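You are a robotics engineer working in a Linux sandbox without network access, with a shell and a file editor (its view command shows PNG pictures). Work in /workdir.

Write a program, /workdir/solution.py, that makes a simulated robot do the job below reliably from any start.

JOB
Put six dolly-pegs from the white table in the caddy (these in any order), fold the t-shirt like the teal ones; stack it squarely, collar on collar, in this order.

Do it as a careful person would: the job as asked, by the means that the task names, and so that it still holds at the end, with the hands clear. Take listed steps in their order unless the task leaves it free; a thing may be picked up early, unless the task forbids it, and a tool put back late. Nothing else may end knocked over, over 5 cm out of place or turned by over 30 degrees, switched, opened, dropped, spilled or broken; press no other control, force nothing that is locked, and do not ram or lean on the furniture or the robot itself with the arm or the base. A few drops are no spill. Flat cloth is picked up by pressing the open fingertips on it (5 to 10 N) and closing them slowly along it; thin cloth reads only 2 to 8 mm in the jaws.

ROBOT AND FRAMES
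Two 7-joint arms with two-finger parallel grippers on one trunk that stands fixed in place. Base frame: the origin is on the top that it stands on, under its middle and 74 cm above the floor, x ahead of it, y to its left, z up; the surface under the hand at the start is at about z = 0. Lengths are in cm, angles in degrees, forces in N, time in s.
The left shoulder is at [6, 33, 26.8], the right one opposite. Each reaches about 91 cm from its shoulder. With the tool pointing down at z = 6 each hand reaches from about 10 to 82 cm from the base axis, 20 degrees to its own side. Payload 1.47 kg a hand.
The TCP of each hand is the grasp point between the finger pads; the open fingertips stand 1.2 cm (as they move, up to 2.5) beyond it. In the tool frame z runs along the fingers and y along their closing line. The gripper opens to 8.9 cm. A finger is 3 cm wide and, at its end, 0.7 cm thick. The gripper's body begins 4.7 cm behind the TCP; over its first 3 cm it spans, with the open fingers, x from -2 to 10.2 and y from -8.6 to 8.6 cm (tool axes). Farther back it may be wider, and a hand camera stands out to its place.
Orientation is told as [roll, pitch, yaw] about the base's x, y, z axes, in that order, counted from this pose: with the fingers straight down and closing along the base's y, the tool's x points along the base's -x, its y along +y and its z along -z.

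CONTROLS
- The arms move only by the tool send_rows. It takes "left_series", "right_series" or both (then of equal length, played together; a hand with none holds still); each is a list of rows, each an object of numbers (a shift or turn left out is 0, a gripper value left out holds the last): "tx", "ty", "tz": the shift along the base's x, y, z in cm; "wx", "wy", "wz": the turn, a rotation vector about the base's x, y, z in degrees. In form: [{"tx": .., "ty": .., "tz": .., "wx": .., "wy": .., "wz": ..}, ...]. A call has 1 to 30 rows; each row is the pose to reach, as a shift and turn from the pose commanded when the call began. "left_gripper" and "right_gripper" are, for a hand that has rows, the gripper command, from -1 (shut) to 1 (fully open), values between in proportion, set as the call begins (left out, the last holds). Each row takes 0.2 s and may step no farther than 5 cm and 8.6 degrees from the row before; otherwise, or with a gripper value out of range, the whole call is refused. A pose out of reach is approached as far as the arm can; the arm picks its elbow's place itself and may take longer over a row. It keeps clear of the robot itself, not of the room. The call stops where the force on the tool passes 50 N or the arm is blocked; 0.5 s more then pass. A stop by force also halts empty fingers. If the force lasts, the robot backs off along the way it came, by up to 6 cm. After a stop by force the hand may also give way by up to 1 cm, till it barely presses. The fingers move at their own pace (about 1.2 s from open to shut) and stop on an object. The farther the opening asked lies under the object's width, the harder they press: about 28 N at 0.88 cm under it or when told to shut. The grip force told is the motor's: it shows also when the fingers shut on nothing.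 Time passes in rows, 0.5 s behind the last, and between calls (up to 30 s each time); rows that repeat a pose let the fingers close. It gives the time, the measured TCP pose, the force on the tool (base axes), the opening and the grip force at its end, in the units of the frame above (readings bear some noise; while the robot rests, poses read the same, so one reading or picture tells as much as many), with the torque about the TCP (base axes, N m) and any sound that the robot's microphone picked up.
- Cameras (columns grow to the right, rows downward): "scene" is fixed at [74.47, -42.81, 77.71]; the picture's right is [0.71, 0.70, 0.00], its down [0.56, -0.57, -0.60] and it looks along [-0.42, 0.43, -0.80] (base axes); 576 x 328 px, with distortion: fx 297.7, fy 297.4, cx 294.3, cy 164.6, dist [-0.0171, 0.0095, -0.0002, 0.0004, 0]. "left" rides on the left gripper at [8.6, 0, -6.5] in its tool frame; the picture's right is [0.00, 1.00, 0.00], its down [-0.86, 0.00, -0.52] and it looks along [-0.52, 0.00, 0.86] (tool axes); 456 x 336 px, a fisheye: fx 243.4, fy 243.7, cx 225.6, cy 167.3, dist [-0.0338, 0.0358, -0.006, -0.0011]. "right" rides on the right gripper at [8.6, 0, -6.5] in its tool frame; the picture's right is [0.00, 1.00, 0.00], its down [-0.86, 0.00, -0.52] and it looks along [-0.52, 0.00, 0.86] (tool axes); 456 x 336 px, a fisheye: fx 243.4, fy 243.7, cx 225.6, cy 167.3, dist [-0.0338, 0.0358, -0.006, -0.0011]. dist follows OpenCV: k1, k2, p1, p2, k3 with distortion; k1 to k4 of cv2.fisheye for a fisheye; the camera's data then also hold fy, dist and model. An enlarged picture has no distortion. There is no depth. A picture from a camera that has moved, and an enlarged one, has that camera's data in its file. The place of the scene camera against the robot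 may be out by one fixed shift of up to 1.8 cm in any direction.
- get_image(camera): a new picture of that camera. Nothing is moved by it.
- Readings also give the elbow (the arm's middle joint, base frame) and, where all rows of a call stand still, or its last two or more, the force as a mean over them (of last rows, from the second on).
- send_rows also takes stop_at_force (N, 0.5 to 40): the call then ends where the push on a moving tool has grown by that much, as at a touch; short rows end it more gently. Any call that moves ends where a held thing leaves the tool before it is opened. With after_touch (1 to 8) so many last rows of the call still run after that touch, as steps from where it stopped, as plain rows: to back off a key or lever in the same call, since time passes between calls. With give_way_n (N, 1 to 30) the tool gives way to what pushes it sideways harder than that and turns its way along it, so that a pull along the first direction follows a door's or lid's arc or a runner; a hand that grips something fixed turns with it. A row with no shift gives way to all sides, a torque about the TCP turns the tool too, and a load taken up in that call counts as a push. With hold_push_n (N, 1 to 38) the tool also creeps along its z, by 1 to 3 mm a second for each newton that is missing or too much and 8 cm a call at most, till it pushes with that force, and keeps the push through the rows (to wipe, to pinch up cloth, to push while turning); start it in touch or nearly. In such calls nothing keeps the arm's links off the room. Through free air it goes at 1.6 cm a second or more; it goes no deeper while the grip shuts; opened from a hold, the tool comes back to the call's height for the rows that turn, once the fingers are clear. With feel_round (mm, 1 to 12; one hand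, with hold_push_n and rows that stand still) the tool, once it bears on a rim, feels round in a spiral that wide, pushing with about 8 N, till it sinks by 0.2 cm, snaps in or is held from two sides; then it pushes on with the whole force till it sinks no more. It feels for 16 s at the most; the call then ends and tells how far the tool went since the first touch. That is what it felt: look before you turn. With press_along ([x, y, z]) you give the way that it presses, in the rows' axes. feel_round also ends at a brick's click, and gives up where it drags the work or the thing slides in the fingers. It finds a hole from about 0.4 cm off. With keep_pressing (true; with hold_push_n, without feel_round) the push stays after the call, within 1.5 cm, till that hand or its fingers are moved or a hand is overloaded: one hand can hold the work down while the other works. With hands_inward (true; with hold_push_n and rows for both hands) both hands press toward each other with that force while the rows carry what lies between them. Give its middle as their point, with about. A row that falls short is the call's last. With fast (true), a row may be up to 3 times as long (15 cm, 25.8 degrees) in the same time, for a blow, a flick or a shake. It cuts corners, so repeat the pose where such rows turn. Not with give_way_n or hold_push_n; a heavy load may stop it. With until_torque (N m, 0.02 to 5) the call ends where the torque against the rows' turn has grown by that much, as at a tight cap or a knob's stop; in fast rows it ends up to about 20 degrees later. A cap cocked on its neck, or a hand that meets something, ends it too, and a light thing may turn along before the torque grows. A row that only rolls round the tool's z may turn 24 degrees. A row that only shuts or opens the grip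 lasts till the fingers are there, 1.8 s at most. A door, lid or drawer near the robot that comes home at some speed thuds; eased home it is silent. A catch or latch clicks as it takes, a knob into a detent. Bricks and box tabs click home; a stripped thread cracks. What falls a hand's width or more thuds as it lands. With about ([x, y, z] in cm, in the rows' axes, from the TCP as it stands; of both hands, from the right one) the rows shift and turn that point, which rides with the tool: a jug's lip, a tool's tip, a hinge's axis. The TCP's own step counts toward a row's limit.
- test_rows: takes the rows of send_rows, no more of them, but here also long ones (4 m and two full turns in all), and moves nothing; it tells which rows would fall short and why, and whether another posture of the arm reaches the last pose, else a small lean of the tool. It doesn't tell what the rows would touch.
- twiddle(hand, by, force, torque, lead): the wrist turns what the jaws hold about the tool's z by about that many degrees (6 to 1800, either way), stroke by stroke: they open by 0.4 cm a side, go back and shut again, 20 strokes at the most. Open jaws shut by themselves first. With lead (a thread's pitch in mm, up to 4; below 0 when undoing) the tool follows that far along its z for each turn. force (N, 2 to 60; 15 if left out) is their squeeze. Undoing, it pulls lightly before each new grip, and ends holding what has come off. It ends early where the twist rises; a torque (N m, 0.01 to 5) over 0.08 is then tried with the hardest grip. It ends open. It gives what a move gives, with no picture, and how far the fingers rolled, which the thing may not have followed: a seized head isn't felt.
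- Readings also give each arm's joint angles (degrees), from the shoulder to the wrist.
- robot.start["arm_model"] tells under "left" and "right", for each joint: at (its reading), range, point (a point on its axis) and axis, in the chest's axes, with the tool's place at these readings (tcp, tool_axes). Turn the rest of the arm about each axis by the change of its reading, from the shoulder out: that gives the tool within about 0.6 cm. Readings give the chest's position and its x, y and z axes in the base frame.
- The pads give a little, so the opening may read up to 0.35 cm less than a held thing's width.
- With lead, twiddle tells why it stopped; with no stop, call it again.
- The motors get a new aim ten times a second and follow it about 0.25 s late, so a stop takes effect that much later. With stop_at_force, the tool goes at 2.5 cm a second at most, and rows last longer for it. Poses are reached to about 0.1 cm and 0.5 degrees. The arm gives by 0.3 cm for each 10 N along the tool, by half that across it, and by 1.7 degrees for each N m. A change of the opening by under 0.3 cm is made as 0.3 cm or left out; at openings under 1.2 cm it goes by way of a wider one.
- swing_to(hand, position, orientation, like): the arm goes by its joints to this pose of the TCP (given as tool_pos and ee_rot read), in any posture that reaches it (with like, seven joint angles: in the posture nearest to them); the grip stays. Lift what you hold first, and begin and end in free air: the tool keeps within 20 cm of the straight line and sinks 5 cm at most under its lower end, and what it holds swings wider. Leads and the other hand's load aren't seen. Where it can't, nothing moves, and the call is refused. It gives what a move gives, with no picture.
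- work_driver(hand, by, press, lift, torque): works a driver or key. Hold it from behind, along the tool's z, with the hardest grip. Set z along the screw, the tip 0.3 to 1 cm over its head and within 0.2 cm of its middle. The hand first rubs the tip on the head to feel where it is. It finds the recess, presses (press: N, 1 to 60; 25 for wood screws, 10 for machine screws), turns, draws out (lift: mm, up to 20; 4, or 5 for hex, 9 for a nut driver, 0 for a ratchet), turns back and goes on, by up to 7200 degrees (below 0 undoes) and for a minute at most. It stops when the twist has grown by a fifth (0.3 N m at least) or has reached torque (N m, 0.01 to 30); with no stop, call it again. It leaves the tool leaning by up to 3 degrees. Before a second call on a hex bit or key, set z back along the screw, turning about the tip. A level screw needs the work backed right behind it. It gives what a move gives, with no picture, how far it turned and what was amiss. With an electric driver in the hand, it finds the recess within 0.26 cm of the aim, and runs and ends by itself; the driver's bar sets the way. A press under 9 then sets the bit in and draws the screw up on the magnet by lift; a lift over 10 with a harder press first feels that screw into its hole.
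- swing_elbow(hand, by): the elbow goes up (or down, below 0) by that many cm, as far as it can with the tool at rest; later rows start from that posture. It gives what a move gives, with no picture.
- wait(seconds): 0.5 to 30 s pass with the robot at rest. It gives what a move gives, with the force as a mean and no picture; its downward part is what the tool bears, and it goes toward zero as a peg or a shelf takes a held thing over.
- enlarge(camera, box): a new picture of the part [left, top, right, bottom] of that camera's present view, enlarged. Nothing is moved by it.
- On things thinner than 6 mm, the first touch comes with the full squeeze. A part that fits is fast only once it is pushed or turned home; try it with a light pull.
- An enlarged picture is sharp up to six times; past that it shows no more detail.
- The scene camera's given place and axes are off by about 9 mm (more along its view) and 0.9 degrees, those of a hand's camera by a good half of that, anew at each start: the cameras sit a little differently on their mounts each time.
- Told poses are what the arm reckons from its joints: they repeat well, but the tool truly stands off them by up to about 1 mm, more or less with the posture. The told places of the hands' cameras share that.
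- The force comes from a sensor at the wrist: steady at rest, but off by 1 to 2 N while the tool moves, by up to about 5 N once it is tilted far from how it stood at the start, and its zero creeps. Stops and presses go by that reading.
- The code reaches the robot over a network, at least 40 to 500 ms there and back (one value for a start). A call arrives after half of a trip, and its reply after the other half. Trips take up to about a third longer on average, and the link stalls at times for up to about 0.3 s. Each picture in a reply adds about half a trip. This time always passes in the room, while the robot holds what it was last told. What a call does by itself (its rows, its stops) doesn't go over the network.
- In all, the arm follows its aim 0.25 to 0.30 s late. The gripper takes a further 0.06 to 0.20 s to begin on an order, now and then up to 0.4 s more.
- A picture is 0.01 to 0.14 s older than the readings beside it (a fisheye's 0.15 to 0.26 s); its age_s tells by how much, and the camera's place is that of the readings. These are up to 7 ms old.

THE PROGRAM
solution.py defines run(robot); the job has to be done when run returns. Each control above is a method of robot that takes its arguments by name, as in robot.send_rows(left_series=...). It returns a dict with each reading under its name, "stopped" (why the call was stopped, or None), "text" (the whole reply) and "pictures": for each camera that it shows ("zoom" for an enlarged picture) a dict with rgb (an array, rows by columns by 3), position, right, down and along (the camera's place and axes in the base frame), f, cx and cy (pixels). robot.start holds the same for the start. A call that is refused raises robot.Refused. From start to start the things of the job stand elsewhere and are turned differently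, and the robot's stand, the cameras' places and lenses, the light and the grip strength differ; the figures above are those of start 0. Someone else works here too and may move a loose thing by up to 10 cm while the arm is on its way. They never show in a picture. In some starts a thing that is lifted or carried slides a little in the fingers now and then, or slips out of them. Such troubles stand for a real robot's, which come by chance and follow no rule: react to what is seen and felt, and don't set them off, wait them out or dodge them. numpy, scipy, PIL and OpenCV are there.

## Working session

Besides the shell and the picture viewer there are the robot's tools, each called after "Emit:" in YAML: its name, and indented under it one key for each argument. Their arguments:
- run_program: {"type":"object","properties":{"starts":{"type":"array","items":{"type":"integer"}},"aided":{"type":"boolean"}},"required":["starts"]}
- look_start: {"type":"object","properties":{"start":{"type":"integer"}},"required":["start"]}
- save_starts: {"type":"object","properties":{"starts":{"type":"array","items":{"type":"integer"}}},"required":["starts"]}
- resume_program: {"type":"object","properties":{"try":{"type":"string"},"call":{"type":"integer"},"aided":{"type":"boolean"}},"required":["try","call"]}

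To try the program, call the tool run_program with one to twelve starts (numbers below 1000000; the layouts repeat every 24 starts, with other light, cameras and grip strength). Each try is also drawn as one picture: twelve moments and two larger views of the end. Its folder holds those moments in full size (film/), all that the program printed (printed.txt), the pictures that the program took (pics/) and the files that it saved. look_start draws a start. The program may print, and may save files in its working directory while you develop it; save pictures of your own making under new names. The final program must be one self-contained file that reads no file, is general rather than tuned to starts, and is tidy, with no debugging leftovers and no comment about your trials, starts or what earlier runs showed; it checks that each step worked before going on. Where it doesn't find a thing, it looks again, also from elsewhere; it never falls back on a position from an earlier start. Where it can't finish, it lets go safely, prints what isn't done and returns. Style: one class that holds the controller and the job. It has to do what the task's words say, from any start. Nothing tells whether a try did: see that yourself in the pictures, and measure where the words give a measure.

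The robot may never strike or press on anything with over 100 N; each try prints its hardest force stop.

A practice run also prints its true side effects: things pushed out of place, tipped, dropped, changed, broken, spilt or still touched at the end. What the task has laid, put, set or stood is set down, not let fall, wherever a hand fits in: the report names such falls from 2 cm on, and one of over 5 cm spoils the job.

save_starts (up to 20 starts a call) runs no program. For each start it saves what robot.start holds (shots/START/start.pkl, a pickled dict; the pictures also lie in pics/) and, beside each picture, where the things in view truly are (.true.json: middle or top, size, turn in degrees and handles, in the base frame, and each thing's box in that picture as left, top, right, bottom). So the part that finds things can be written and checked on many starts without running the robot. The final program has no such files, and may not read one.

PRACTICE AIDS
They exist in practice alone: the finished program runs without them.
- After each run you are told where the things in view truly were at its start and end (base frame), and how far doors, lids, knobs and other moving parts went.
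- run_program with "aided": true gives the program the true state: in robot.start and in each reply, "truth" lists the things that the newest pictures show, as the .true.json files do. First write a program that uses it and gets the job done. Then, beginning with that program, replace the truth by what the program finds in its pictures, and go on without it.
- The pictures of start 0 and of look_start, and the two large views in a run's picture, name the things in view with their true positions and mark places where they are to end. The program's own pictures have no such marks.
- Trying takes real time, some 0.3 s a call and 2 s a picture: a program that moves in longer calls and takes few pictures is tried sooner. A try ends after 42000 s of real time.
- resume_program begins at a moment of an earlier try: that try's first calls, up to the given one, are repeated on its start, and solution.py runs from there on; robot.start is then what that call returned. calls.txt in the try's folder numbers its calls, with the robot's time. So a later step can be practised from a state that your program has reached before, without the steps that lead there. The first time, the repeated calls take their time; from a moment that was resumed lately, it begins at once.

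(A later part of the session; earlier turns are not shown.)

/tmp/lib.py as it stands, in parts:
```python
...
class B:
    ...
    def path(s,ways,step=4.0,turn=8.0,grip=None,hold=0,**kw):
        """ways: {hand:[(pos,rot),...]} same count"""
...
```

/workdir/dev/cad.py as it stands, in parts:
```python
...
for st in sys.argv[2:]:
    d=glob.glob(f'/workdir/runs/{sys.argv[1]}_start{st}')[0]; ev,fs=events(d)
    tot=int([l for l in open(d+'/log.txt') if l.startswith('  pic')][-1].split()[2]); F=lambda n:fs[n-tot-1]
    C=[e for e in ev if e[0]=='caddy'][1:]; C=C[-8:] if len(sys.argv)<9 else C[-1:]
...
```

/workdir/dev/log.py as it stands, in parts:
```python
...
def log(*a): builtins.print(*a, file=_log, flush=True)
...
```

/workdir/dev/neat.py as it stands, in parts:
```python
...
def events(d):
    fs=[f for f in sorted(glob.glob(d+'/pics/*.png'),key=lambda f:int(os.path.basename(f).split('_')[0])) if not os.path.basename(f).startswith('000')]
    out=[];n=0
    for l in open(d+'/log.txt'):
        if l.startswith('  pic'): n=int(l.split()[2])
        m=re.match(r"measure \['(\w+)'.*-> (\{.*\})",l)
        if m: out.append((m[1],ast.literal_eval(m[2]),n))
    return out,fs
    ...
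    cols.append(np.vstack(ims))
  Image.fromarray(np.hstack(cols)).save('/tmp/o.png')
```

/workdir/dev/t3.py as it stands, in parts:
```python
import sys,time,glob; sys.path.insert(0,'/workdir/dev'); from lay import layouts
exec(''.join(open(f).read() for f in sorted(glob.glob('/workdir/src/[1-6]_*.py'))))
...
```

Emit:
run_program:
  starts: [17,21,18,22,23,0,2,13,3,6,9,12]

```text
start 17: the program ran to its end; ended at 491 s after 276 calls; force stops 0; side effects: none; picture: runs/015_start17/film.png
truly, at the start (base frame, cm): dolly-peg middle [48.1, -42.3, 0.8], turned 134.0 degrees; caddy top [8.9, -57.4, 0.4], turned 55.0 degrees; dolly-peg middle [33.9, -60.4, 0.8], turned -143.0 degrees; dolly-peg middle [37.1, -48.6, 0.8], turned -134.0 degrees; dolly-peg middle [21.7, -58.9, 0.8], turned 180.0 degrees; dolly-peg middle [45.2, -60.6, 0.8], turned 41.0 degrees; dolly-peg middle [25.1, -46.5, 0.8], turned 157.0 degrees; small orange t-shirt middle [29.0, -6.2, 0.2], its own corners (two of the hem, then the upper outer ends) [[52.0, -23.1, 0.2], [52.3, 10.2, 0.2], [17.8, 19.2, 0.3], [17.2, -31.3, 0.3]], the middle of its top edge [8.7, -6.0, 0.2], 100% lying open; caddy middle [8.9, -57.4, 2.5], turned 55.0 degrees
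truly, at the end (base frame, cm): caddy top [8.9, -57.5, 0.4], turned 55.0 degrees; dolly-peg middle [7.3, -60.3, 1.2], turned -125.0 degrees; dolly-peg middle [10.8, -55.1, 1.2], turned 56.0 degrees; dolly-peg middle [9.1, -57.8, 2.8], turned 145.0 degrees; dolly-peg middle [11.3, -59.4, 2.8], turned 145.0 degrees; dolly-peg middle [6.3, -55.9, 2.8], turned 145.0 degrees; small orange t-shirt middle [39.1, 33.6, 5.4], its own corners (two of the hem, then the upper outer ends) [[30.7, 31.1, 6.1], [32.5, 40.5, 5.1], [33.2, 33.7, 5.3], [34.0, 33.5, 5.3]], the middle of its top edge [27.8, 36.6, 4.3], 31% lying open; folded teal t-shirt middle [37.6, 33.3, 3.1], turned 71.0 degrees; folded teal t-shirt middle [36.4, 33.3, 1.0], turned 73.0 degrees; caddy middle [8.9, -57.5, 2.5], turned 55.0 degrees

start 21: the program ran to its end; ended at 588 s after 266 calls; force stops 0; side effects: none; picture: runs/015_start21/film.png
truly, at the start (base frame, cm): dolly-peg middle [41.3, -52.0, 0.8], turned 40.0 degrees; caddy top [33.3, -38.5, 0.4], turned 101.0 degrees; dolly-peg middle [-0.1, -51.0, 0.8], turned -63.0 degrees; dolly-peg middle [19.8, -61.7, 0.8], turned 40.0 degrees; dolly-peg middle [5.4, -64.2, 0.8], turned -4.0 degrees; dolly-peg middle [50.3, -55.3, 0.8], turned -89.0 degrees; dolly-peg middle [22.6, -54.1, 0.8], turned -73.0 degrees; small orange t-shirt middle [30.4, -6.0, 0.2], its own corners (two of the hem, then the upper outer ends) [[53.5, -22.7, 0.2], [53.5, 10.6, 0.2], [18.9, 19.2, 0.3], [18.9, -31.2, 0.3]], the middle of its top edge [10.1, -6.0, 0.2], 100% lying open
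truly, at the end (base frame, cm): dolly-peg middle [33.4, -38.6, 1.2], turned 101.0 degrees; caddy top [33.3, -38.5, 0.4], turned 101.0 degrees; dolly-peg middle [32.5, -35.4, 1.2], turned 102.0 degrees; dolly-peg middle [33.8, -41.9, 1.2], turned -78.0 degrees; dolly-peg middle [33.3, -38.8, 2.8], turned 11.0 degrees; dolly-peg middle [30.1, -39.2, 2.8], turned -170.0 degrees; dolly-peg middle [36.2, -38.0, 2.8], turned 11.0 degrees; small orange t-shirt middle [33.9, 35.9, 5.4], its own corners (two of the hem, then the upper outer ends) [[24.3, 32.6, 5.0], [27.0, 42.5, 5.4], [28.4, 34.7, 5.9], [27.1, 34.3, 5.7]], the middle of its top edge [22.5, 39.6, 4.3], 32% lying open; folded teal t-shirt middle [32.6, 36.2, 3.1], turned 76.0 degrees; caddy middle [33.3, -38.5, 2.5], turned 101.0 degrees; folded teal t-shirt middle [31.5, 36.8, 1.0], turned 76.0 degrees

start 18: the program ran to its end; ended at 627 s after 288 calls; force stops 0; side effects: none; picture: runs/015_start18/film.png
truly, at the start (base frame, cm): dolly-peg middle [62.0, -45.2, 0.8], turned 65.0 degrees; caddy top [9.2, -15.4, 0.4], turned -159.0 degrees; dolly-peg middle [42.7, -21.3, 0.8], turned -50.0 degrees; dolly-peg middle [46.6, -28.8, 0.8], turned 96.0 degrees; dolly-peg middle [47.5, -37.9, 0.8], turned 111.0 degrees; dolly-peg middle [58.9, -26.4, 0.8], turned -165.0 degrees; dolly-peg middle [61.6, -36.2, 0.8], turned 74.0 degrees; small orange t-shirt middle [39.2, 11.4, 0.2], its own corners (two of the hem, then the upper outer ends) [[62.2, -5.5, 0.2], [62.5, 27.8, 0.2], [27.9, 36.7, 0.3], [27.5, -13.7, 0.3]], the middle of its top edge [18.9, 11.6, 0.2], 100% lying open
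truly, at the end (base frame, cm): caddy top [9.2, -15.4, 0.4], turned -159.0 degrees; dolly-peg middle [10.2, -18.3, 1.2], turned -69.0 degrees; dolly-peg middle [8.8, -15.5, 2.8], turned 172.0 degrees; dolly-peg middle [6.2, -15.0, 2.8], turned -9.0 degrees; dolly-peg middle [12.2, -15.8, 2.8], turned -10.0 degrees; small orange t-shirt middle [52.9, 51.0, 5.6], its own corners (two of the hem, then the upper outer ends) [[46.4, 45.4, 5.2], [44.2, 53.7, 4.6], [46.5, 49.6, 4.6], [47.1, 52.0, 5.8]], the middle of its top edge [41.1, 49.7, 4.3], 31% lying open; folded teal t-shirt middle [51.7, 51.1, 3.1], turned 95.0 degrees; folded teal t-shirt middle [50.6, 49.7, 1.0], turned 95.0 degrees

start 22: the program ran to its end; ended at 484 s after 257 calls; force stops 0; side effects: none; picture: runs/015_start22/film.png
truly, at the start (base frame, cm): dolly-peg middle [61.6, -20.7, 0.8], turned 16.0 degrees; caddy top [10.9, -16.5, 0.4], turned 69.0 degrees; dolly-peg middle [61.7, -3.6, 0.8], turned 131.0 degrees; dolly-peg middle [47.0, -25.8, 0.8], turned 92.0 degrees; dolly-peg middle [49.7, -31.1, 0.8], turned -77.0 degrees; dolly-peg middle [35.7, -24.0, 0.8], turned 72.0 degrees; dolly-peg middle [63.0, -35.9, 0.8], turned 4.0 degrees; small orange t-shirt middle [39.8, 20.6, 0.2], its own corners (two of the hem, then the upper outer ends) [[63.4, 4.5, 0.2], [62.5, 37.8, 0.2], [27.7, 45.5, 0.3], [29.0, -4.9, 0.3]], the middle of its top edge [19.5, 20.0, 0.2], 100% lying open
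truly, at the end (base frame, cm): dolly-peg middle [10.8, -16.5, 1.2], turned 158.0 degrees; caddy top [10.8, -16.4, 0.4], turned 69.0 degrees; dolly-peg middle [13.4, -17.5, 1.2], turned -21.0 degrees; dolly-peg middle [10.6, -16.4, 2.8], turned 39.0 degrees; dolly-peg middle [8.4, -18.4, 2.8], turned -142.0 degrees; dolly-peg middle [13.2, -14.6, 2.8], turned -141.0 degrees; small orange t-shirt middle [47.1, 62.8, 5.5], its own corners (two of the hem, then the upper outer ends) [[38.2, 59.8, 5.1], [39.6, 68.0, 4.9], [42.7, 64.0, 4.6], [42.4, 67.2, 5.8]], the middle of its top edge [35.2, 65.2, 4.3], 30% lying open; folded teal t-shirt middle [45.6, 63.3, 3.1], turned 78.0 degrees; folded teal t-shirt middle [45.0, 62.5, 1.0], turned 77.0 degrees

start 23: the program ran to its end; ended at 481 s after 260 calls; force stops 0; side effects: none; picture: runs/015_start23/film.png
truly, at the start (base frame, cm): dolly-peg middle [49.5, -31.9, 0.8], turned 75.0 degrees; caddy top [8.6, -16.4, 0.4], turned -98.0 degrees; dolly-peg middle [30.9, -15.4, 0.8], turned 19.0 degrees; dolly-peg middle [26.3, -24.6, 0.8], turned -36.0 degrees; dolly-peg middle [34.7, -27.7, 0.8], turned 78.0 degrees; dolly-peg middle [54.0, -8.5, 0.8], turned 91.0 degrees; dolly-peg middle [45.2, -22.5, 0.8], turned -173.0 degrees; small orange t-shirt middle [35.0, 17.3, 0.2], its own corners (two of the hem, then the upper outer ends) [[59.2, 2.1, 0.2], [57.0, 35.4, 0.2], [21.9, 41.7, 0.3], [25.2, -8.7, 0.3]], the middle of its top edge [14.7, 16.0, 0.2], 100% lying open
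truly, at the end (base frame, cm): dolly-peg middle [8.4, -16.4, 1.2], turned -8.0 degrees; caddy top [8.4, -16.3, 0.4], turned -98.0 degrees; dolly-peg middle [10.5, -14.2, 2.8], turned -128.0 degrees; dolly-peg middle [5.7, -16.2, 1.2], turned -8.0 degrees; dolly-peg middle [11.1, -16.6, 1.2], turned -7.0 degrees; dolly-peg middle [8.5, -16.4, 2.8], turned -127.0 degrees; dolly-peg middle [6.4, -18.9, 2.8], turned 52.0 degrees; small orange t-shirt middle [41.1, 60.7, 5.5], its own corners (two of the hem, then the upper outer ends) [[33.7, 55.8, 4.8], [32.2, 64.6, 5.3], [35.7, 58.8, 5.4], [35.3, 64.1, 6.2]], the middle of its top edge [29.4, 61.8, 4.3], 30% lying open; folded teal t-shirt middle [39.5, 61.2, 3.1], turned 87.0 degrees; folded teal t-shirt middle [38.4, 60.5, 1.0], turned 90.0 degrees

start 0: the program ran to its end; ended at 468 s after 253 calls; force stops 0; side effects: none; picture: runs/015_start0/film.png
truly, at the start (base frame, cm): dolly-peg middle [61.3, -26.0, 0.8], turned -85.0 degrees; caddy top [47.9, -12.6, 0.4], turned -35.0 degrees; dolly-peg middle [26.6, -22.9, 0.8], turned -155.0 degrees; dolly-peg middle [18.4, -21.4, 0.8], turned 49.0 degrees; dolly-peg middle [44.2, -29.1, 0.8], turned -132.0 degrees; dolly-peg middle [61.1, -18.4, 0.8], turned -173.0 degrees; dolly-peg middle [8.2, 7.7, 0.8], turned 14.0 degrees; small orange t-shirt middle [40.4, 24.0, 0.2], its own corners (two of the hem, then the upper outer ends) [[63.5, 7.3, 0.2], [63.6, 40.6, 0.2], [28.9, 49.2, 0.3], [28.9, -1.2, 0.3]], the middle of its top edge [20.1, 24.0, 0.2], 100% lying open; caddy middle [47.9, -12.6, 2.5], turned -35.0 degrees
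truly, at the end (base frame, cm): dolly-peg middle [48.0, -12.7, 1.2], turned 145.0 degrees; caddy top [47.9, -12.6, 0.4], turned -35.0 degrees; dolly-peg middle [45.6, -10.7, 1.2], turned -35.0 degrees; dolly-peg middle [50.3, -14.5, 1.2], turned -35.0 degrees; dolly-peg middle [48.1, -12.5, 2.8], turned -125.0 degrees; dolly-peg middle [46.2, -15.2, 2.8], turned 55.0 degrees; dolly-peg middle [49.6, -10.1, 2.8], turned -125.0 degrees; small orange t-shirt middle [43.8, 60.9, 5.7], its own corners (two of the hem, then the upper outer ends) [[35.7, 57.8, 4.7], [37.5, 66.9, 4.8], [39.0, 61.3, 4.7], [38.3, 65.2, 6.6]], the middle of its top edge [32.5, 63.1, 4.3], 29% lying open; folded teal t-shirt middle [42.4, 61.3, 3.1], turned 80.0 degrees; folded teal t-shirt middle [42.0, 61.1, 1.0], turned 80.0 degrees

start 2: the program ran to its end; ended at 487 s after 274 calls; force stops 0; side effects: none; picture: runs/015_start2/film.png
truly, at the start (base frame, cm): dolly-peg middle [52.5, 1.1, 0.8], turned 5.0 degrees; caddy top [39.7, -10.0, 0.4], turned 96.0 degrees; dolly-peg middle [59.4, -29.0, 0.8], turned -96.0 degrees; dolly-peg middle [21.6, -20.9, 0.8], turned -63.0 degrees; dolly-peg middle [56.1, -24.4, 0.8], turned 93.0 degrees; dolly-peg middle [18.6, -28.1, 0.8], turned -129.0 degrees; dolly-peg middle [53.9, -8.0, 0.8], turned -106.0 degrees; small orange t-shirt middle [40.4, 24.0, 0.2], its own corners (two of the hem, then the upper outer ends) [[63.5, 7.3, 0.2], [63.6, 40.6, 0.2], [28.9, 49.2, 0.3], [28.9, -1.2, 0.3]], the middle of its top edge [20.1, 24.0, 0.2], 100% lying open; caddy middle [39.7, -10.0, 2.5], turned 96.0 degrees
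truly, at the end (base frame, cm): dolly-peg middle [39.8, -10.4, 1.2], turned -85.0 degrees; caddy top [39.7, -10.0, 0.4], turned 96.0 degrees; dolly-peg middle [39.4, -7.0, 1.2], turned 96.0 degrees; dolly-peg middle [40.0, -13.1, 1.2], turned 96.0 degrees; dolly-peg middle [39.7, -10.1, 2.8], turned -175.0 degrees; dolly-peg middle [36.7, -10.4, 2.8], turned 6.0 degrees; dolly-peg middle [42.7, -9.9, 2.8], turned -175.0 degrees; small orange t-shirt middle [44.5, 63.5, 5.4], its own corners (two of the hem, then the upper outer ends) [[35.7, 54.5, 2.2], [36.4, 69.1, 4.6], [39.9, 62.4, 5.6], [37.1, 64.1, 4.7]], the middle of its top edge [33.3, 64.9, 4.3], 31% lying open; folded teal t-shirt middle [43.7, 64.3, 3.1], turned 84.0 degrees; folded teal t-shirt middle [43.0, 63.8, 1.0], turned 82.0 degrees

start 13: the program ran to its end; ended at 481 s after 270 calls; force stops 0; side effects: none; picture: runs/015_start13/film.png
truly, at the start (base frame, cm): dolly-peg middle [22.4, -40.3, 0.8], turned -70.0 degrees; caddy top [34.1, -24.3, 0.4], turned -91.0 degrees; dolly-peg middle [62.5, -32.0, 0.8], turned 86.0 degrees; dolly-peg middle [50.2, -20.2, 0.8], turned 148.0 degrees; dolly-peg middle [20.5, -17.0, 0.8], turned -126.0 degrees; dolly-peg middle [54.2, -32.2, 0.8], turned 163.0 degrees; dolly-peg middle [48.5, -12.1, 0.8], turned -63.0 degrees; small orange t-shirt middle [44.3, 19.0, 0.2], its own corners (two of the hem, then the upper outer ends) [[68.0, 3.2, 0.2], [66.8, 36.4, 0.2], [31.9, 43.8, 0.3], [33.7, -6.7, 0.3]], the middle of its top edge [24.0, 18.2, 0.2], 100% lying open; caddy middle [34.1, -24.3, 2.5], turned -91.0 degrees
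truly, at the end (base frame, cm): dolly-peg middle [34.0, -24.2, 1.2], turned -92.0 degrees; caddy top [34.1, -24.3, 0.4], turned -91.0 degrees; dolly-peg middle [34.1, -27.5, 1.2], turned 88.0 degrees; dolly-peg middle [34.0, -21.2, 1.2], turned -91.0 degrees; dolly-peg middle [33.6, -24.4, 2.8], turned 150.0 degrees; dolly-peg middle [36.8, -25.9, 2.8], turned 148.0 degrees; dolly-peg middle [31.3, -23.0, 2.8], turned -29.0 degrees; small orange t-shirt middle [54.6, 61.3, 5.5], its own corners (two of the hem, then the upper outer ends) [[45.6, 56.2, 4.6], [46.5, 66.4, 5.2], [50.9, 61.3, 5.2], [49.8, 65.6, 6.0]], the middle of its top edge [42.7, 63.2, 4.3], 30% lying open; folded teal t-shirt middle [53.1, 62.1, 3.1], turned 82.0 degrees; folded teal t-shirt middle [52.5, 61.2, 1.0], turned 80.0 degrees; caddy middle [34.1, -24.3, 2.5], turned -91.0 degrees

start 3: the program ran to its end; ended at 520 s after 231 calls; force stops 0; side effects: none; picture: runs/015_start3/film.png
truly, at the start (base frame, cm): dolly-peg middle [8.3, -23.1, 0.8], turned -137.0 degrees; caddy top [24.9, -8.3, 0.4], turned 170.0 degrees; dolly-peg middle [53.5, -20.6, 0.8], turned -109.0 degrees; dolly-peg middle [45.9, -2.8, 0.8], turned 120.0 degrees; dolly-peg middle [43.3, -24.4, 0.8], turned -82.0 degrees; dolly-peg middle [33.2, -32.9, 0.8], turned 170.0 degrees; dolly-peg middle [55.8, -30.5, 0.8], turned -104.0 degrees; small orange t-shirt middle [45.4, 24.0, 0.2], its own corners (two of the hem, then the upper outer ends) [[68.5, 7.3, 0.2], [68.6, 40.6, 0.2], [33.9, 49.2, 0.3], [33.9, -1.2, 0.3]], the middle of its top edge [25.1, 24.0, 0.2], 100% lying open; caddy middle [24.9, -8.3, 2.5], turned 170.0 degrees
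truly, at the end (base frame, cm): dolly-peg middle [25.2, -8.1, 1.2], turned -10.0 degrees; caddy top [24.9, -8.3, 0.4], turned 170.0 degrees; dolly-peg middle [21.8, -7.7, 1.2], turned -11.0 degrees; dolly-peg middle [28.0, -8.8, 1.2], turned -11.0 degrees; dolly-peg middle [24.7, -8.7, 2.8], turned -100.0 degrees; dolly-peg middle [24.4, -11.3, 2.8], turned -101.0 degrees; dolly-peg middle [25.5, -5.3, 2.8], turned -100.0 degrees; small orange t-shirt middle [49.3, 64.1, 5.2], its own corners (two of the hem, then the upper outer ends) [[46.0, 51.6, 1.0], [39.3, 65.4, 4.6], [44.2, 62.6, 4.7], [42.4, 62.0, 5.4]], the middle of its top edge [38.7, 59.7, 4.3], 31% lying open; folded teal t-shirt middle [48.0, 64.3, 3.1], turned 114.0 degrees; folded teal t-shirt middle [47.3, 64.2, 1.0], turned 114.0 degrees

start 6: the program ran to its end; ended at 624 s after 372 calls; force stops 0; side effects: none; picture: runs/015_start6/film.png
truly, at the start (base frame, cm): dolly-peg middle [46.3, -32.3, 0.8], turned -93.0 degrees; caddy top [25.1, -29.2, 0.4], turned 94.0 degrees; dolly-peg middle [54.6, -13.1, 0.8], turned -83.0 degrees; dolly-peg middle [22.9, -14.5, 0.8], turned -42.0 degrees; dolly-peg middle [48.3, -23.2, 0.8], turned -134.0 degrees; dolly-peg middle [16.6, -6.0, 0.8], turned 41.0 degrees; dolly-peg middle [10.1, -18.5, 0.8], turned -45.0 degrees; small orange t-shirt middle [38.4, 24.0, 0.2], its own corners (two of the hem, then the upper outer ends) [[61.1, 6.8, 0.2], [62.0, 40.0, 0.2], [27.6, 49.5, 0.3], [26.3, -0.9, 0.3]], the middle of its top edge [18.1, 24.5, 0.2], 100% lying open; caddy middle [25.1, -29.2, 2.5], turned 94.0 degrees
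truly, at the end (base frame, cm): dolly-peg middle [25.1, -29.4, 1.2], turned 95.0 degrees; caddy top [25.1, -29.2, 0.4], turned 94.0 degrees; dolly-peg middle [25.1, -26.2, 1.2], turned 94.0 degrees; dolly-peg middle [25.4, -32.4, 1.2], turned -85.0 degrees; dolly-peg middle [24.7, -29.4, 2.8], turned 155.0 degrees; dolly-peg middle [22.2, -28.0, 2.8], turned -27.0 degrees; dolly-peg middle [27.9, -30.6, 2.8], turned -26.0 degrees; small orange t-shirt middle [37.9, 60.7, 5.7], its own corners (two of the hem, then the upper outer ends) [[29.8, 58.5, 4.6], [30.6, 66.7, 5.0], [31.4, 61.6, 5.4], [31.9, 63.3, 6.4]], the middle of its top edge [26.7, 64.0, 4.3], 30% lying open; folded teal t-shirt middle [36.6, 61.2, 3.1], turned 74.0 degrees; folded teal t-shirt middle [36.1, 60.9, 1.0], turned 75.0 degrees; caddy middle [25.1, -29.2, 2.5], turned 94.0 degrees

start 9: the program ran to its end; ended at 608 s after 291 calls; force stops 0; side effects: none; picture: runs/015_start9/film.png
truly, at the start (base frame, cm): dolly-peg middle [45.1, -24.7, 0.8], turned 153.0 degrees; caddy top [20.0, -21.4, 0.4], turned -16.0 degrees; dolly-peg middle [33.7, -35.4, 0.8], turned -171.0 degrees; dolly-peg middle [70.9, 8.0, 0.8], turned 11.0 degrees; dolly-peg middle [64.2, -26.4, 0.8], turned 5.0 degrees; dolly-peg middle [66.7, -8.2, 0.8], turned -107.0 degrees; dolly-peg middle [44.3, -39.2, 0.8], turned -127.0 degrees; small orange t-shirt middle [39.1, 19.3, 0.2], its own corners (two of the hem, then the upper outer ends) [[61.4, 1.6, 0.2], [63.0, 34.8, 0.2], [28.9, 45.1, 0.3], [26.4, -5.3, 0.3]], the middle of its top edge [18.8, 20.3, 0.2], 100% lying open; caddy middle [20.0, -21.4, 2.5], turned -16.0 degrees
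truly, at the end (base frame, cm): dolly-peg middle [20.1, -21.7, 1.2], turned 164.0 degrees; dolly-peg middle [16.9, -20.8, 1.2], turned 166.0 degrees; dolly-peg middle [22.9, -22.0, 1.2], turned -16.0 degrees; dolly-peg middle [19.6, -21.4, 2.8], turned 74.0 degrees; dolly-peg middle [19.1, -24.5, 2.8], turned -107.0 degrees; dolly-peg middle [20.8, -18.7, 2.8], turned 74.0 degrees; small orange t-shirt middle [53.4, 62.1, 5.4], its own corners (two of the hem, then the upper outer ends) [[48.8, 52.9, 4.5], [45.1, 60.9, 5.0], [47.1, 58.7, 5.3], [48.0, 62.0, 5.7]], the middle of its top edge [42.8, 56.4, 4.3], 32% lying open; folded teal t-shirt middle [52.3, 61.6, 3.1], turned 116.0 degrees; folded teal t-shirt middle [51.8, 60.7, 1.0], turned 119.0 degrees

start 12: the program ran to its end; ended at 452 s after 233 calls; force stops 0; side effects: none; picture: runs/015_start12/film.png
truly, at the start (base frame, cm): dolly-peg middle [42.7, -28.9, 0.8], turned -60.0 degrees; caddy top [27.9, -27.7, 0.4], turned -163.0 degrees; dolly-peg middle [65.0, -37.6, 0.8], turned 141.0 degrees; dolly-peg middle [60.0, -23.9, 0.8], turned -4.0 degrees; dolly-peg middle [14.9, -6.2, 0.8], turned 157.0 degrees; dolly-peg middle [51.7, -21.7, 0.8], turned 78.0 degrees; dolly-peg middle [65.5, -9.3, 0.8], turned 85.0 degrees; small orange t-shirt middle [45.4, 19.0, 0.2], its own corners (two of the hem, then the upper outer ends) [[68.5, 2.3, 0.2], [68.5, 35.6, 0.2], [33.9, 44.2, 0.3], [33.9, -6.2, 0.3]], the middle of its top edge [25.1, 19.0, 0.2], 100% lying open; caddy middle [27.9, -27.7, 2.5], turned -163.0 degrees
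truly, at the end (base frame, cm): dolly-peg middle [27.8, -27.7, 1.2], turned 107.0 degrees; caddy top [27.9, -27.6, 0.4], turned -163.0 degrees; dolly-peg middle [26.8, -25.1, 1.2], turned 107.0 degrees; dolly-peg middle [28.5, -30.3, 1.2], turned -74.0 degrees; dolly-peg middle [28.1, -27.8, 2.8], turned -14.0 degrees; dolly-peg middle [24.7, -27.1, 2.8], turned 166.0 degrees; dolly-peg middle [30.9, -28.0, 2.8], turned -14.0 degrees; small orange t-shirt middle [59.2, 54.0, 5.5], its own corners (two of the hem, then the upper outer ends) [[50.3, 47.9, 5.0], [51.5, 60.1, 4.7], [53.6, 52.8, 5.1], [55.5, 58.3, 6.5]], the middle of its top edge [47.4, 55.0, 4.3], 30% lying open; folded teal t-shirt middle [58.1, 54.4, 3.1], turned 85.0 degrees; folded teal t-shirt middle [57.0, 53.9, 1.0], turned 85.0 degrees; caddy middle [27.9, -27.6, 2.5], turned -163.0 degrees
```

```bash
cd /workdir; cat runs/015_*/printed.txt; cp -r src /tmp/src_015; sed -i 's/  Image.fromarray(np.hstack(cols)).save/  im=np.hstack(cols) if len(cols)<7 else np.vstack([np.hstack((cols+[cols[0]*0]*6)[i:i+6]) for i in (0,6)])\n  Image.fromarray(im).resize((im.shape[1]*3\/\/4,im.shape[0]*3\/\/4),Image.LANCZOS).save/' dev/neat.py; python3 dev/neat.py 015 17 21 18 22 23 0 2 13 3 6 9 12
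```

```text
(no output)
```

View /tmp/o.png

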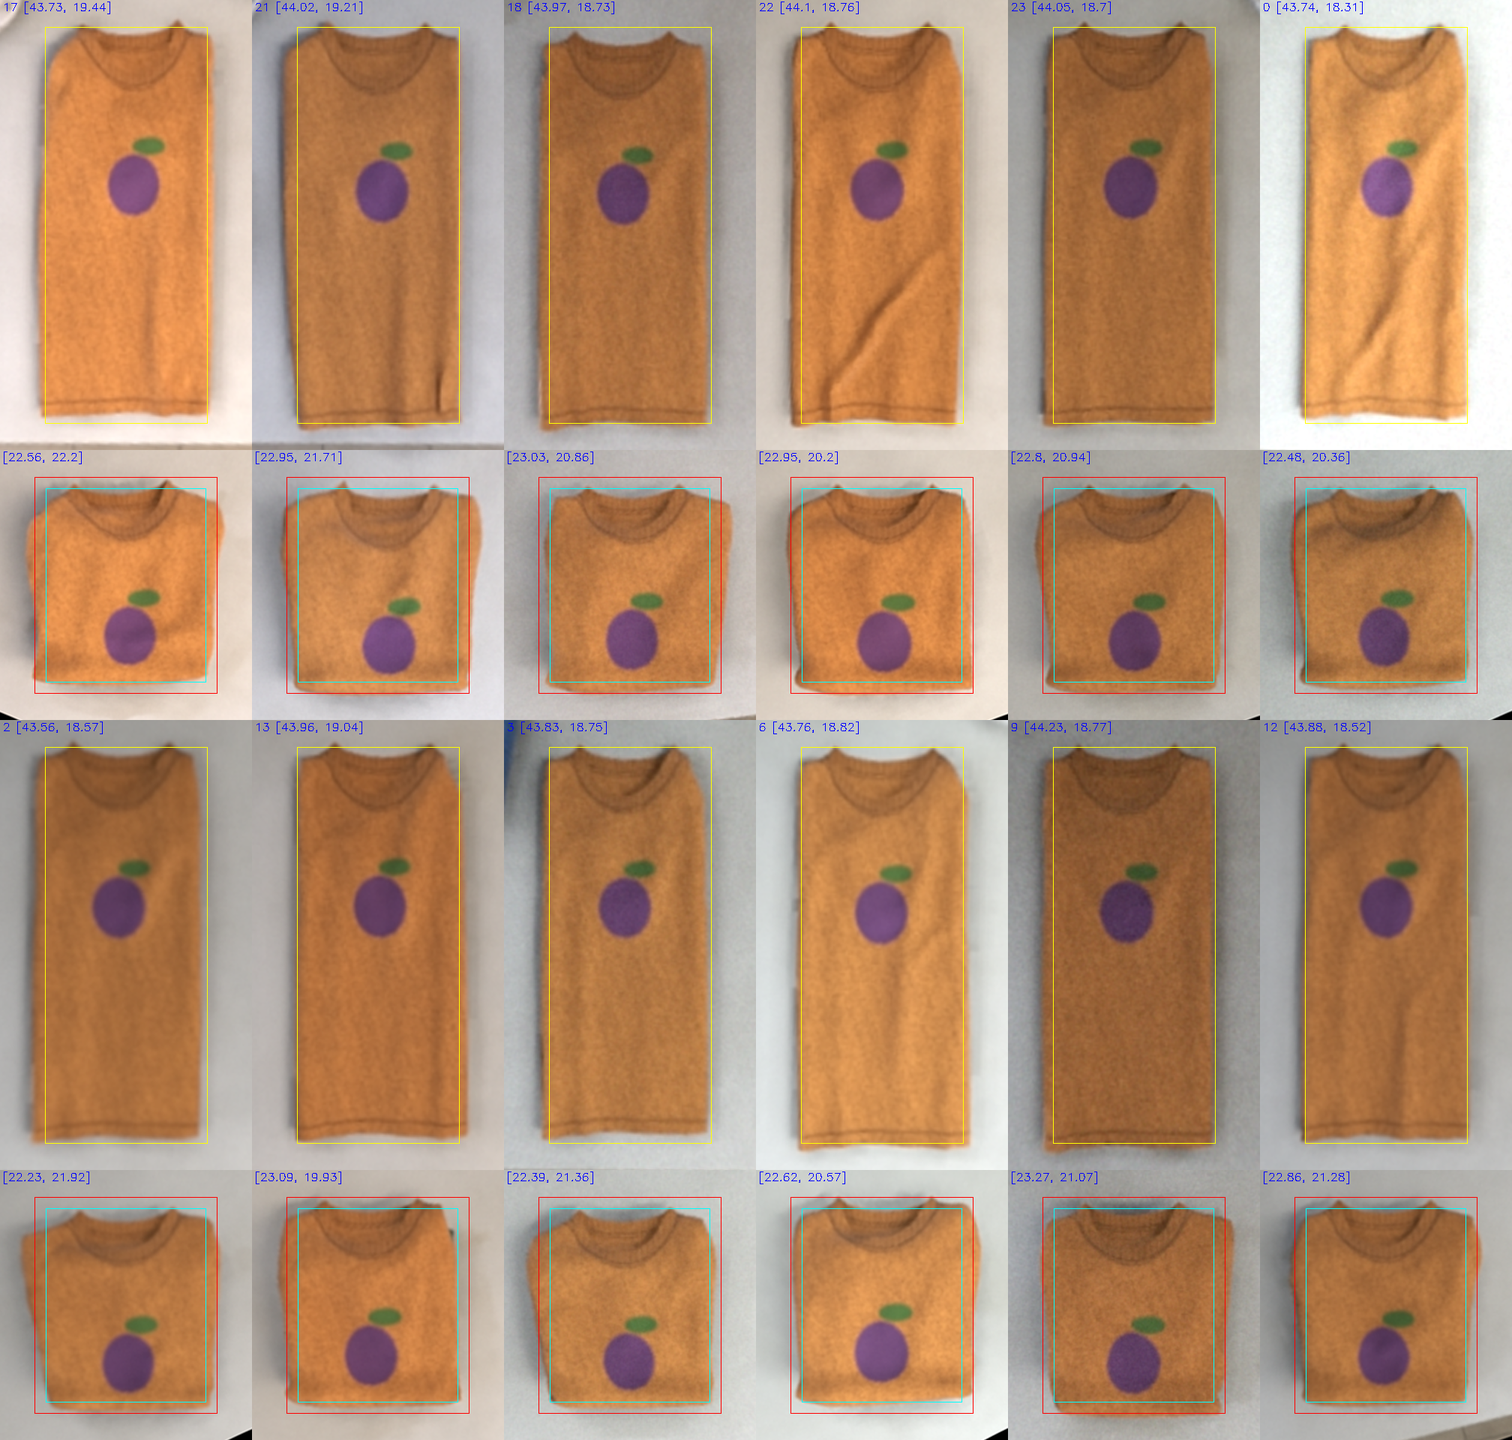

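```bash
cd /workdir; cat > dev/sv.py <<'E'
import sys; sys.path.insert(0,'/workdir/dev'); from neat import *
rows=[]
for st in sys.argv[2:]:
    d=glob.glob(f'/workdir/runs/{sys.argv[1]}_start{st}')[0]; ev,fs=events(d); L=open(d+'/log.txt').read()
    tot=int(re.findall(r'  pic \w+ (\d+)',L)[-1]); F=lambda n:fs[n-tot-1]
    ims=[cv2.resize(np.array(Image.open(F(int(n))).convert('RGB'))[20:200,60:400],(510,270),interpolation=cv2.INTER_CUBIC) for n in re.findall(r'sideview (\d+)',L)]
    ims+=[np.zeros((270,510,3),np.uint8)]*3; cv2.putText(ims[0],st,(3,14),0,.5,(255,0,0)); rows.append(np.hstack(ims[:3]))
Image.fromarray(np.vstack(rows)).save('/tmp/o.png')
E
python3 dev/sv.py 015 2 3 17 13 9; grep -h "^carry" runs/015_start{2,17,9}/log.txt
```

```text
carry lq[15, 8, 0, 87, 0, 73, 15] rq[66, 7, 6, 86, -1, 81, 72] w [0.4, 0.44] off [0.6, 0.5]
carry lq[18, 35, 0, 101, 0, 43, 18] rq[67, 25, 4, 119, -3, 36, 73] w [0.4, 0.44] off [0.1, 0.0]
carry lq[-6, -14, 5, 120, 6, 84, -91] rq[50, 7, 2, 106, 5, 45, 135] w [0.64, 0.53] off [0.6, 0.7]
carry lq[-23, -12, -25, 116, -1, 96, -138] rq[70, 29, 5, 86, 0, 22, 163] w [0.59, 0.48] off [0.1, 0.1]
carry lq[-15, 17, -15, 120, 12, 47, -132] rq[48, 69, 20, 50, 8, 29, 137] w [0.59, 0.48] off [0.1, 0.1]
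carry lq[38, 14, 4, 81, 3, 66, 42] rq[70, -16, 1, 109, 1, 117, 74] w [0.44, 0.29] off [0.7, 0.5]
carry lq[41, 41, 0, 92, 0, 47, 40] rq[71, -11, 3, 168, 1, 24, 74] w [0.35, 0.29] off [0.1, 0.2]
carry lq[49, -2, 5, 110, 3, 68, -37] rq[5, -19, 6, 124, 10, 94, 100] w [0.68, 0.64] off [0.6, 0.4]
carry lq[38, -26, -24, 130, 5, 106, -71] rq[14, -12, 47, 116, 13, 69, 148] w [0.64, 0.64] off [0.1, 0.1]
carry lq[38, 2, -28, 141, 10, 37, -90] rq[9, 29, 37, 115, -12, 32, 142] w [0.59, 0.64] off [0.1, 0.1]
carry lq[25, 11, 4, 83, 0, 72, 27] rq[66, -11, 5, 104, 1, 89, 73] w [0.37, 0.37] off [0.7, 0.6]
carry lq[29, 41, 3, 92, -3, 47, 31] rq[67, 6, 3, 148, -1, 26, 72] w [0.37, 0.37] off [0.1, 0.0]
carry lq[12, -16, 7, 122, 9, 81, -76] rq[44, -3, 2, 111, 4, 69, 137] w [0.69, 0.69] off [0.4, 0.5]
carry lq[0, -12, -11, 117, 2, 84, -101] rq[48, 14, 8, 103, 6, 31, 138] w [0.69, 0.64] off [0.1, 0.1]
carry lq[-1, 32, -8, 98, 12, 52, -106] rq[32, 70, 16, 42, 13, 50, 118] w [0.69, 0.64] off [0.2, 0.2]
```

View /tmp/o.png

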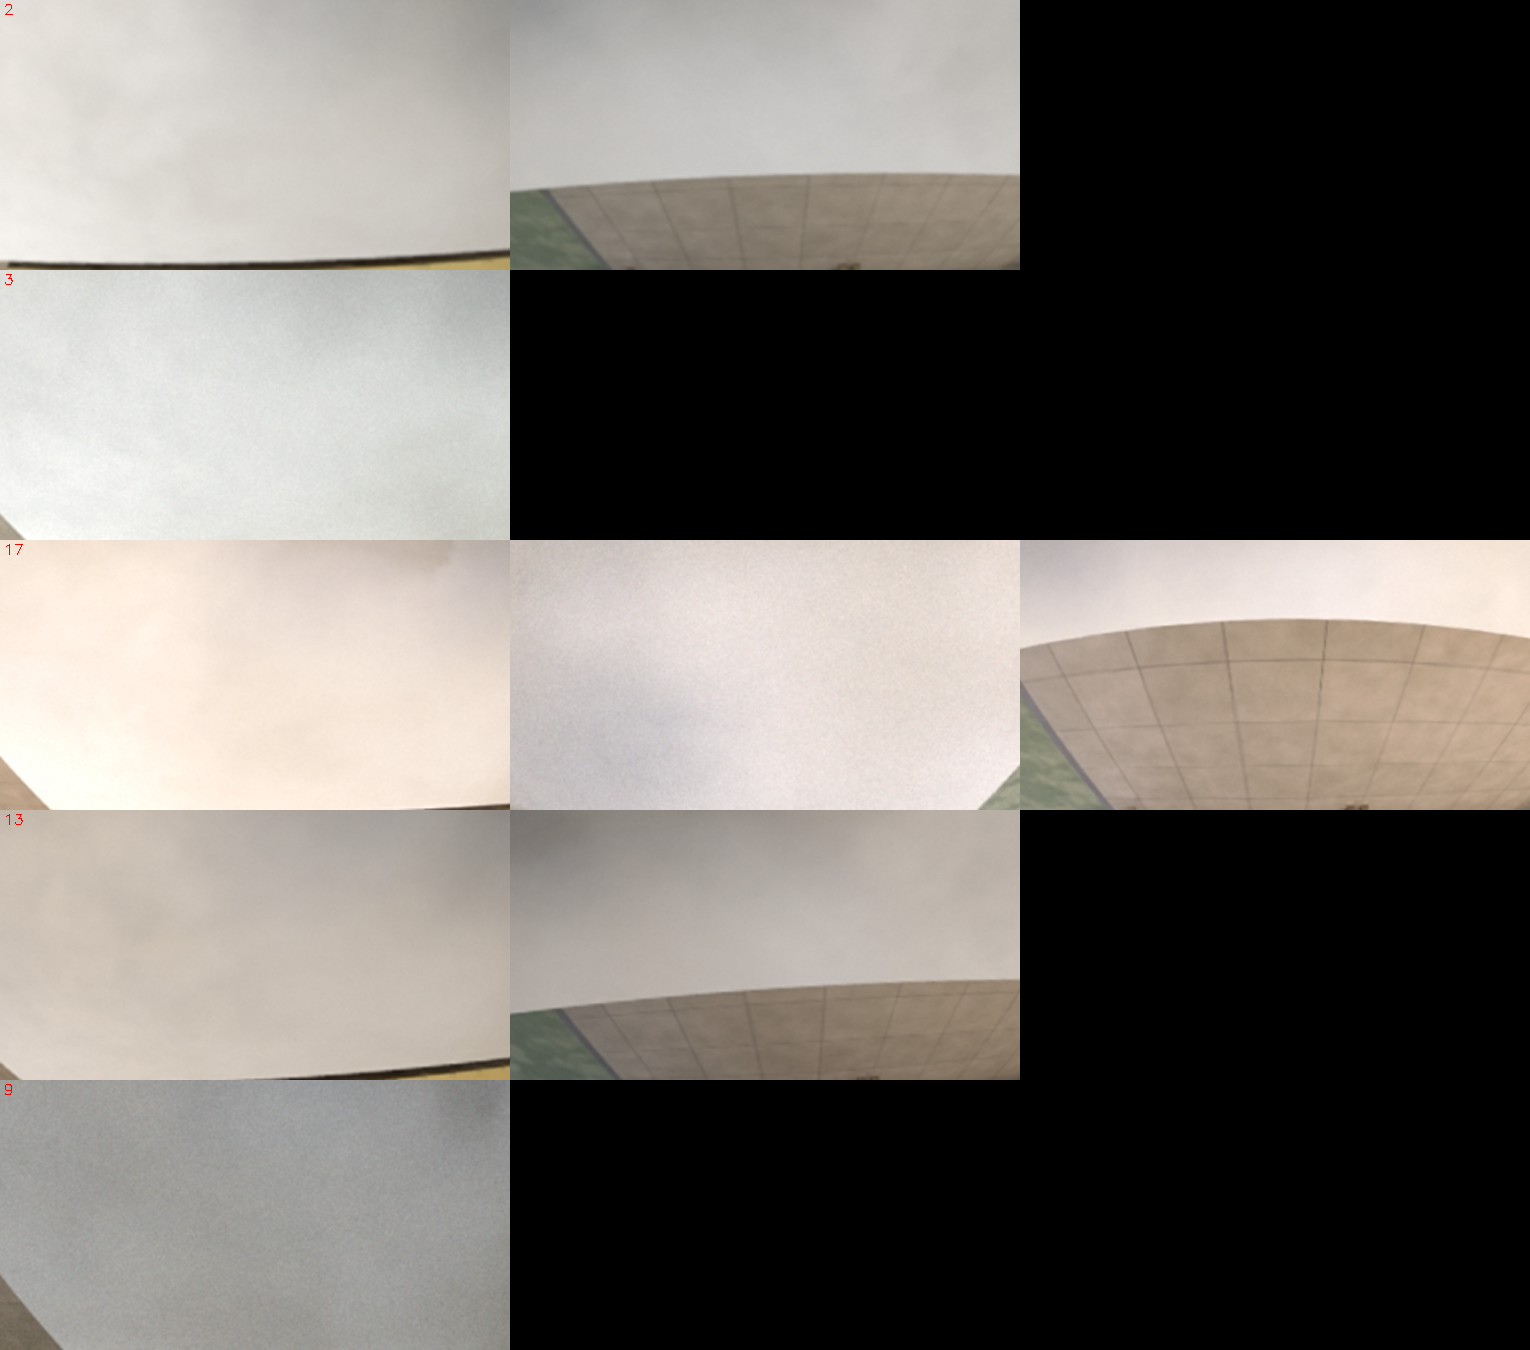

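```bash
cd /workdir; python3 - <<'E'
import glob
from PIL import Image,ImageDraw
W=Image.new('RGB',(480*4,274*3))
for k,s in enumerate([17,21,18,22,23,0,2,13,3,6,9,12]):
    f=sorted(glob.glob(f'runs/015_start{s}/film/*.png'))[-1]; im=Image.open(f).convert('RGB').resize((480,274)); ImageDraw.Draw(im).text((3,3),str(s),fill=(255,255,0)); W.paste(im,(480*(k%4),274*(k//4)))
W.save('/tmp/o.png')
E
ls dev; grep -n "fit_mount\|^fetch_pile\|^fold_sides\|^put_pegs\|^fold_onto" runs/015_start3/log.txt; tail -62 runs/015_start3/calls.txt | tr '\n' ';'
```

```text
base.py
base2.py
cad.py
cam.py
e1.py
e13.py
e2.py
e3.py
e4.py
e5.py
e6.py
e7.py
ed.py
kin.py
lay.py
log.py
m1.py
mk.sh
mk2.sh
neat.py
ov.py
pick.py
sheet.py
side.py
sv.py
t3.py
17:fit_mount  -> [0.1, 0.4, -0.9, -0.7, -0.4, 0.1] 
34:fit_mount  -> [0.2, 0.2, -0.1, -0.1, 0.2, -0.3] 
206:put_pegs_away [] -> None 
241:fold_sides [] -> None 
269:fetch_pile [] -> None 
308:fold_onto_pile [] -> None 
170 352.1 s get_image;171 355.5 s send_rows;172 357.1 s send_rows;173 363.3 s send_rows;174 367.6 s send_rows;175 368.8 s send_rows;176 373.6 s send_rows;177 375.3 s send_rows;178 377.4 s send_rows;179 379.4 s send_rows;180 383.3 s swing_to;181 386.6 s swing_to;182 387.0 s get_image;183 390.0 s swing_to;184 390.4 s get_image;185 394.8 s swing_to;186 395.2 s get_image;187 400.8 s send_rows;188 402.8 s send_rows;189 409.0 s send_rows;190 410.5 s send_rows;191 413.8 s swing_to;192 414.2 s get_image;193 422.6 s swing_to;194 423.0 s get_image;195 428.6 s send_rows;196 430.6 s send_rows;197 432.8 s send_rows;198 434.3 s send_rows;199 437.6 s swing_to;200 438.1 s get_image;201 440.2 s swing_to;202 442.0 s send_rows;203 444.8 s swing_to;204 448.3 s swing_to;205 448.7 s get_image;206 452.7 s send_rows;207 454.3 s send_rows;208 455.9 s send_rows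;209 462.1 s send_rows;210 465.0 s send_rows;211 469.1 s send_rows;212 470.3 s send_rows;213 474.5 s send_rows;214 476.3 s send_rows;215 478.3 s send_rows;216 480.2 s send_rows;217 483.9 s swing_to;218 487.2 s swing_to;219 487.6 s get_image;220 490.6 s swing_to;221 491.0 s get_image;222 492.7 s send_rows;223 498.0 s swing_to;224 498.5 s get_image;225 504.1 s send_rows;226 506.1 s send_rows;227 512.2 s send_rows;228 513.8 s send_rows;229 517.3 s swing_to;230 517.7 s get_image;231 519.5 s swing_to;
```

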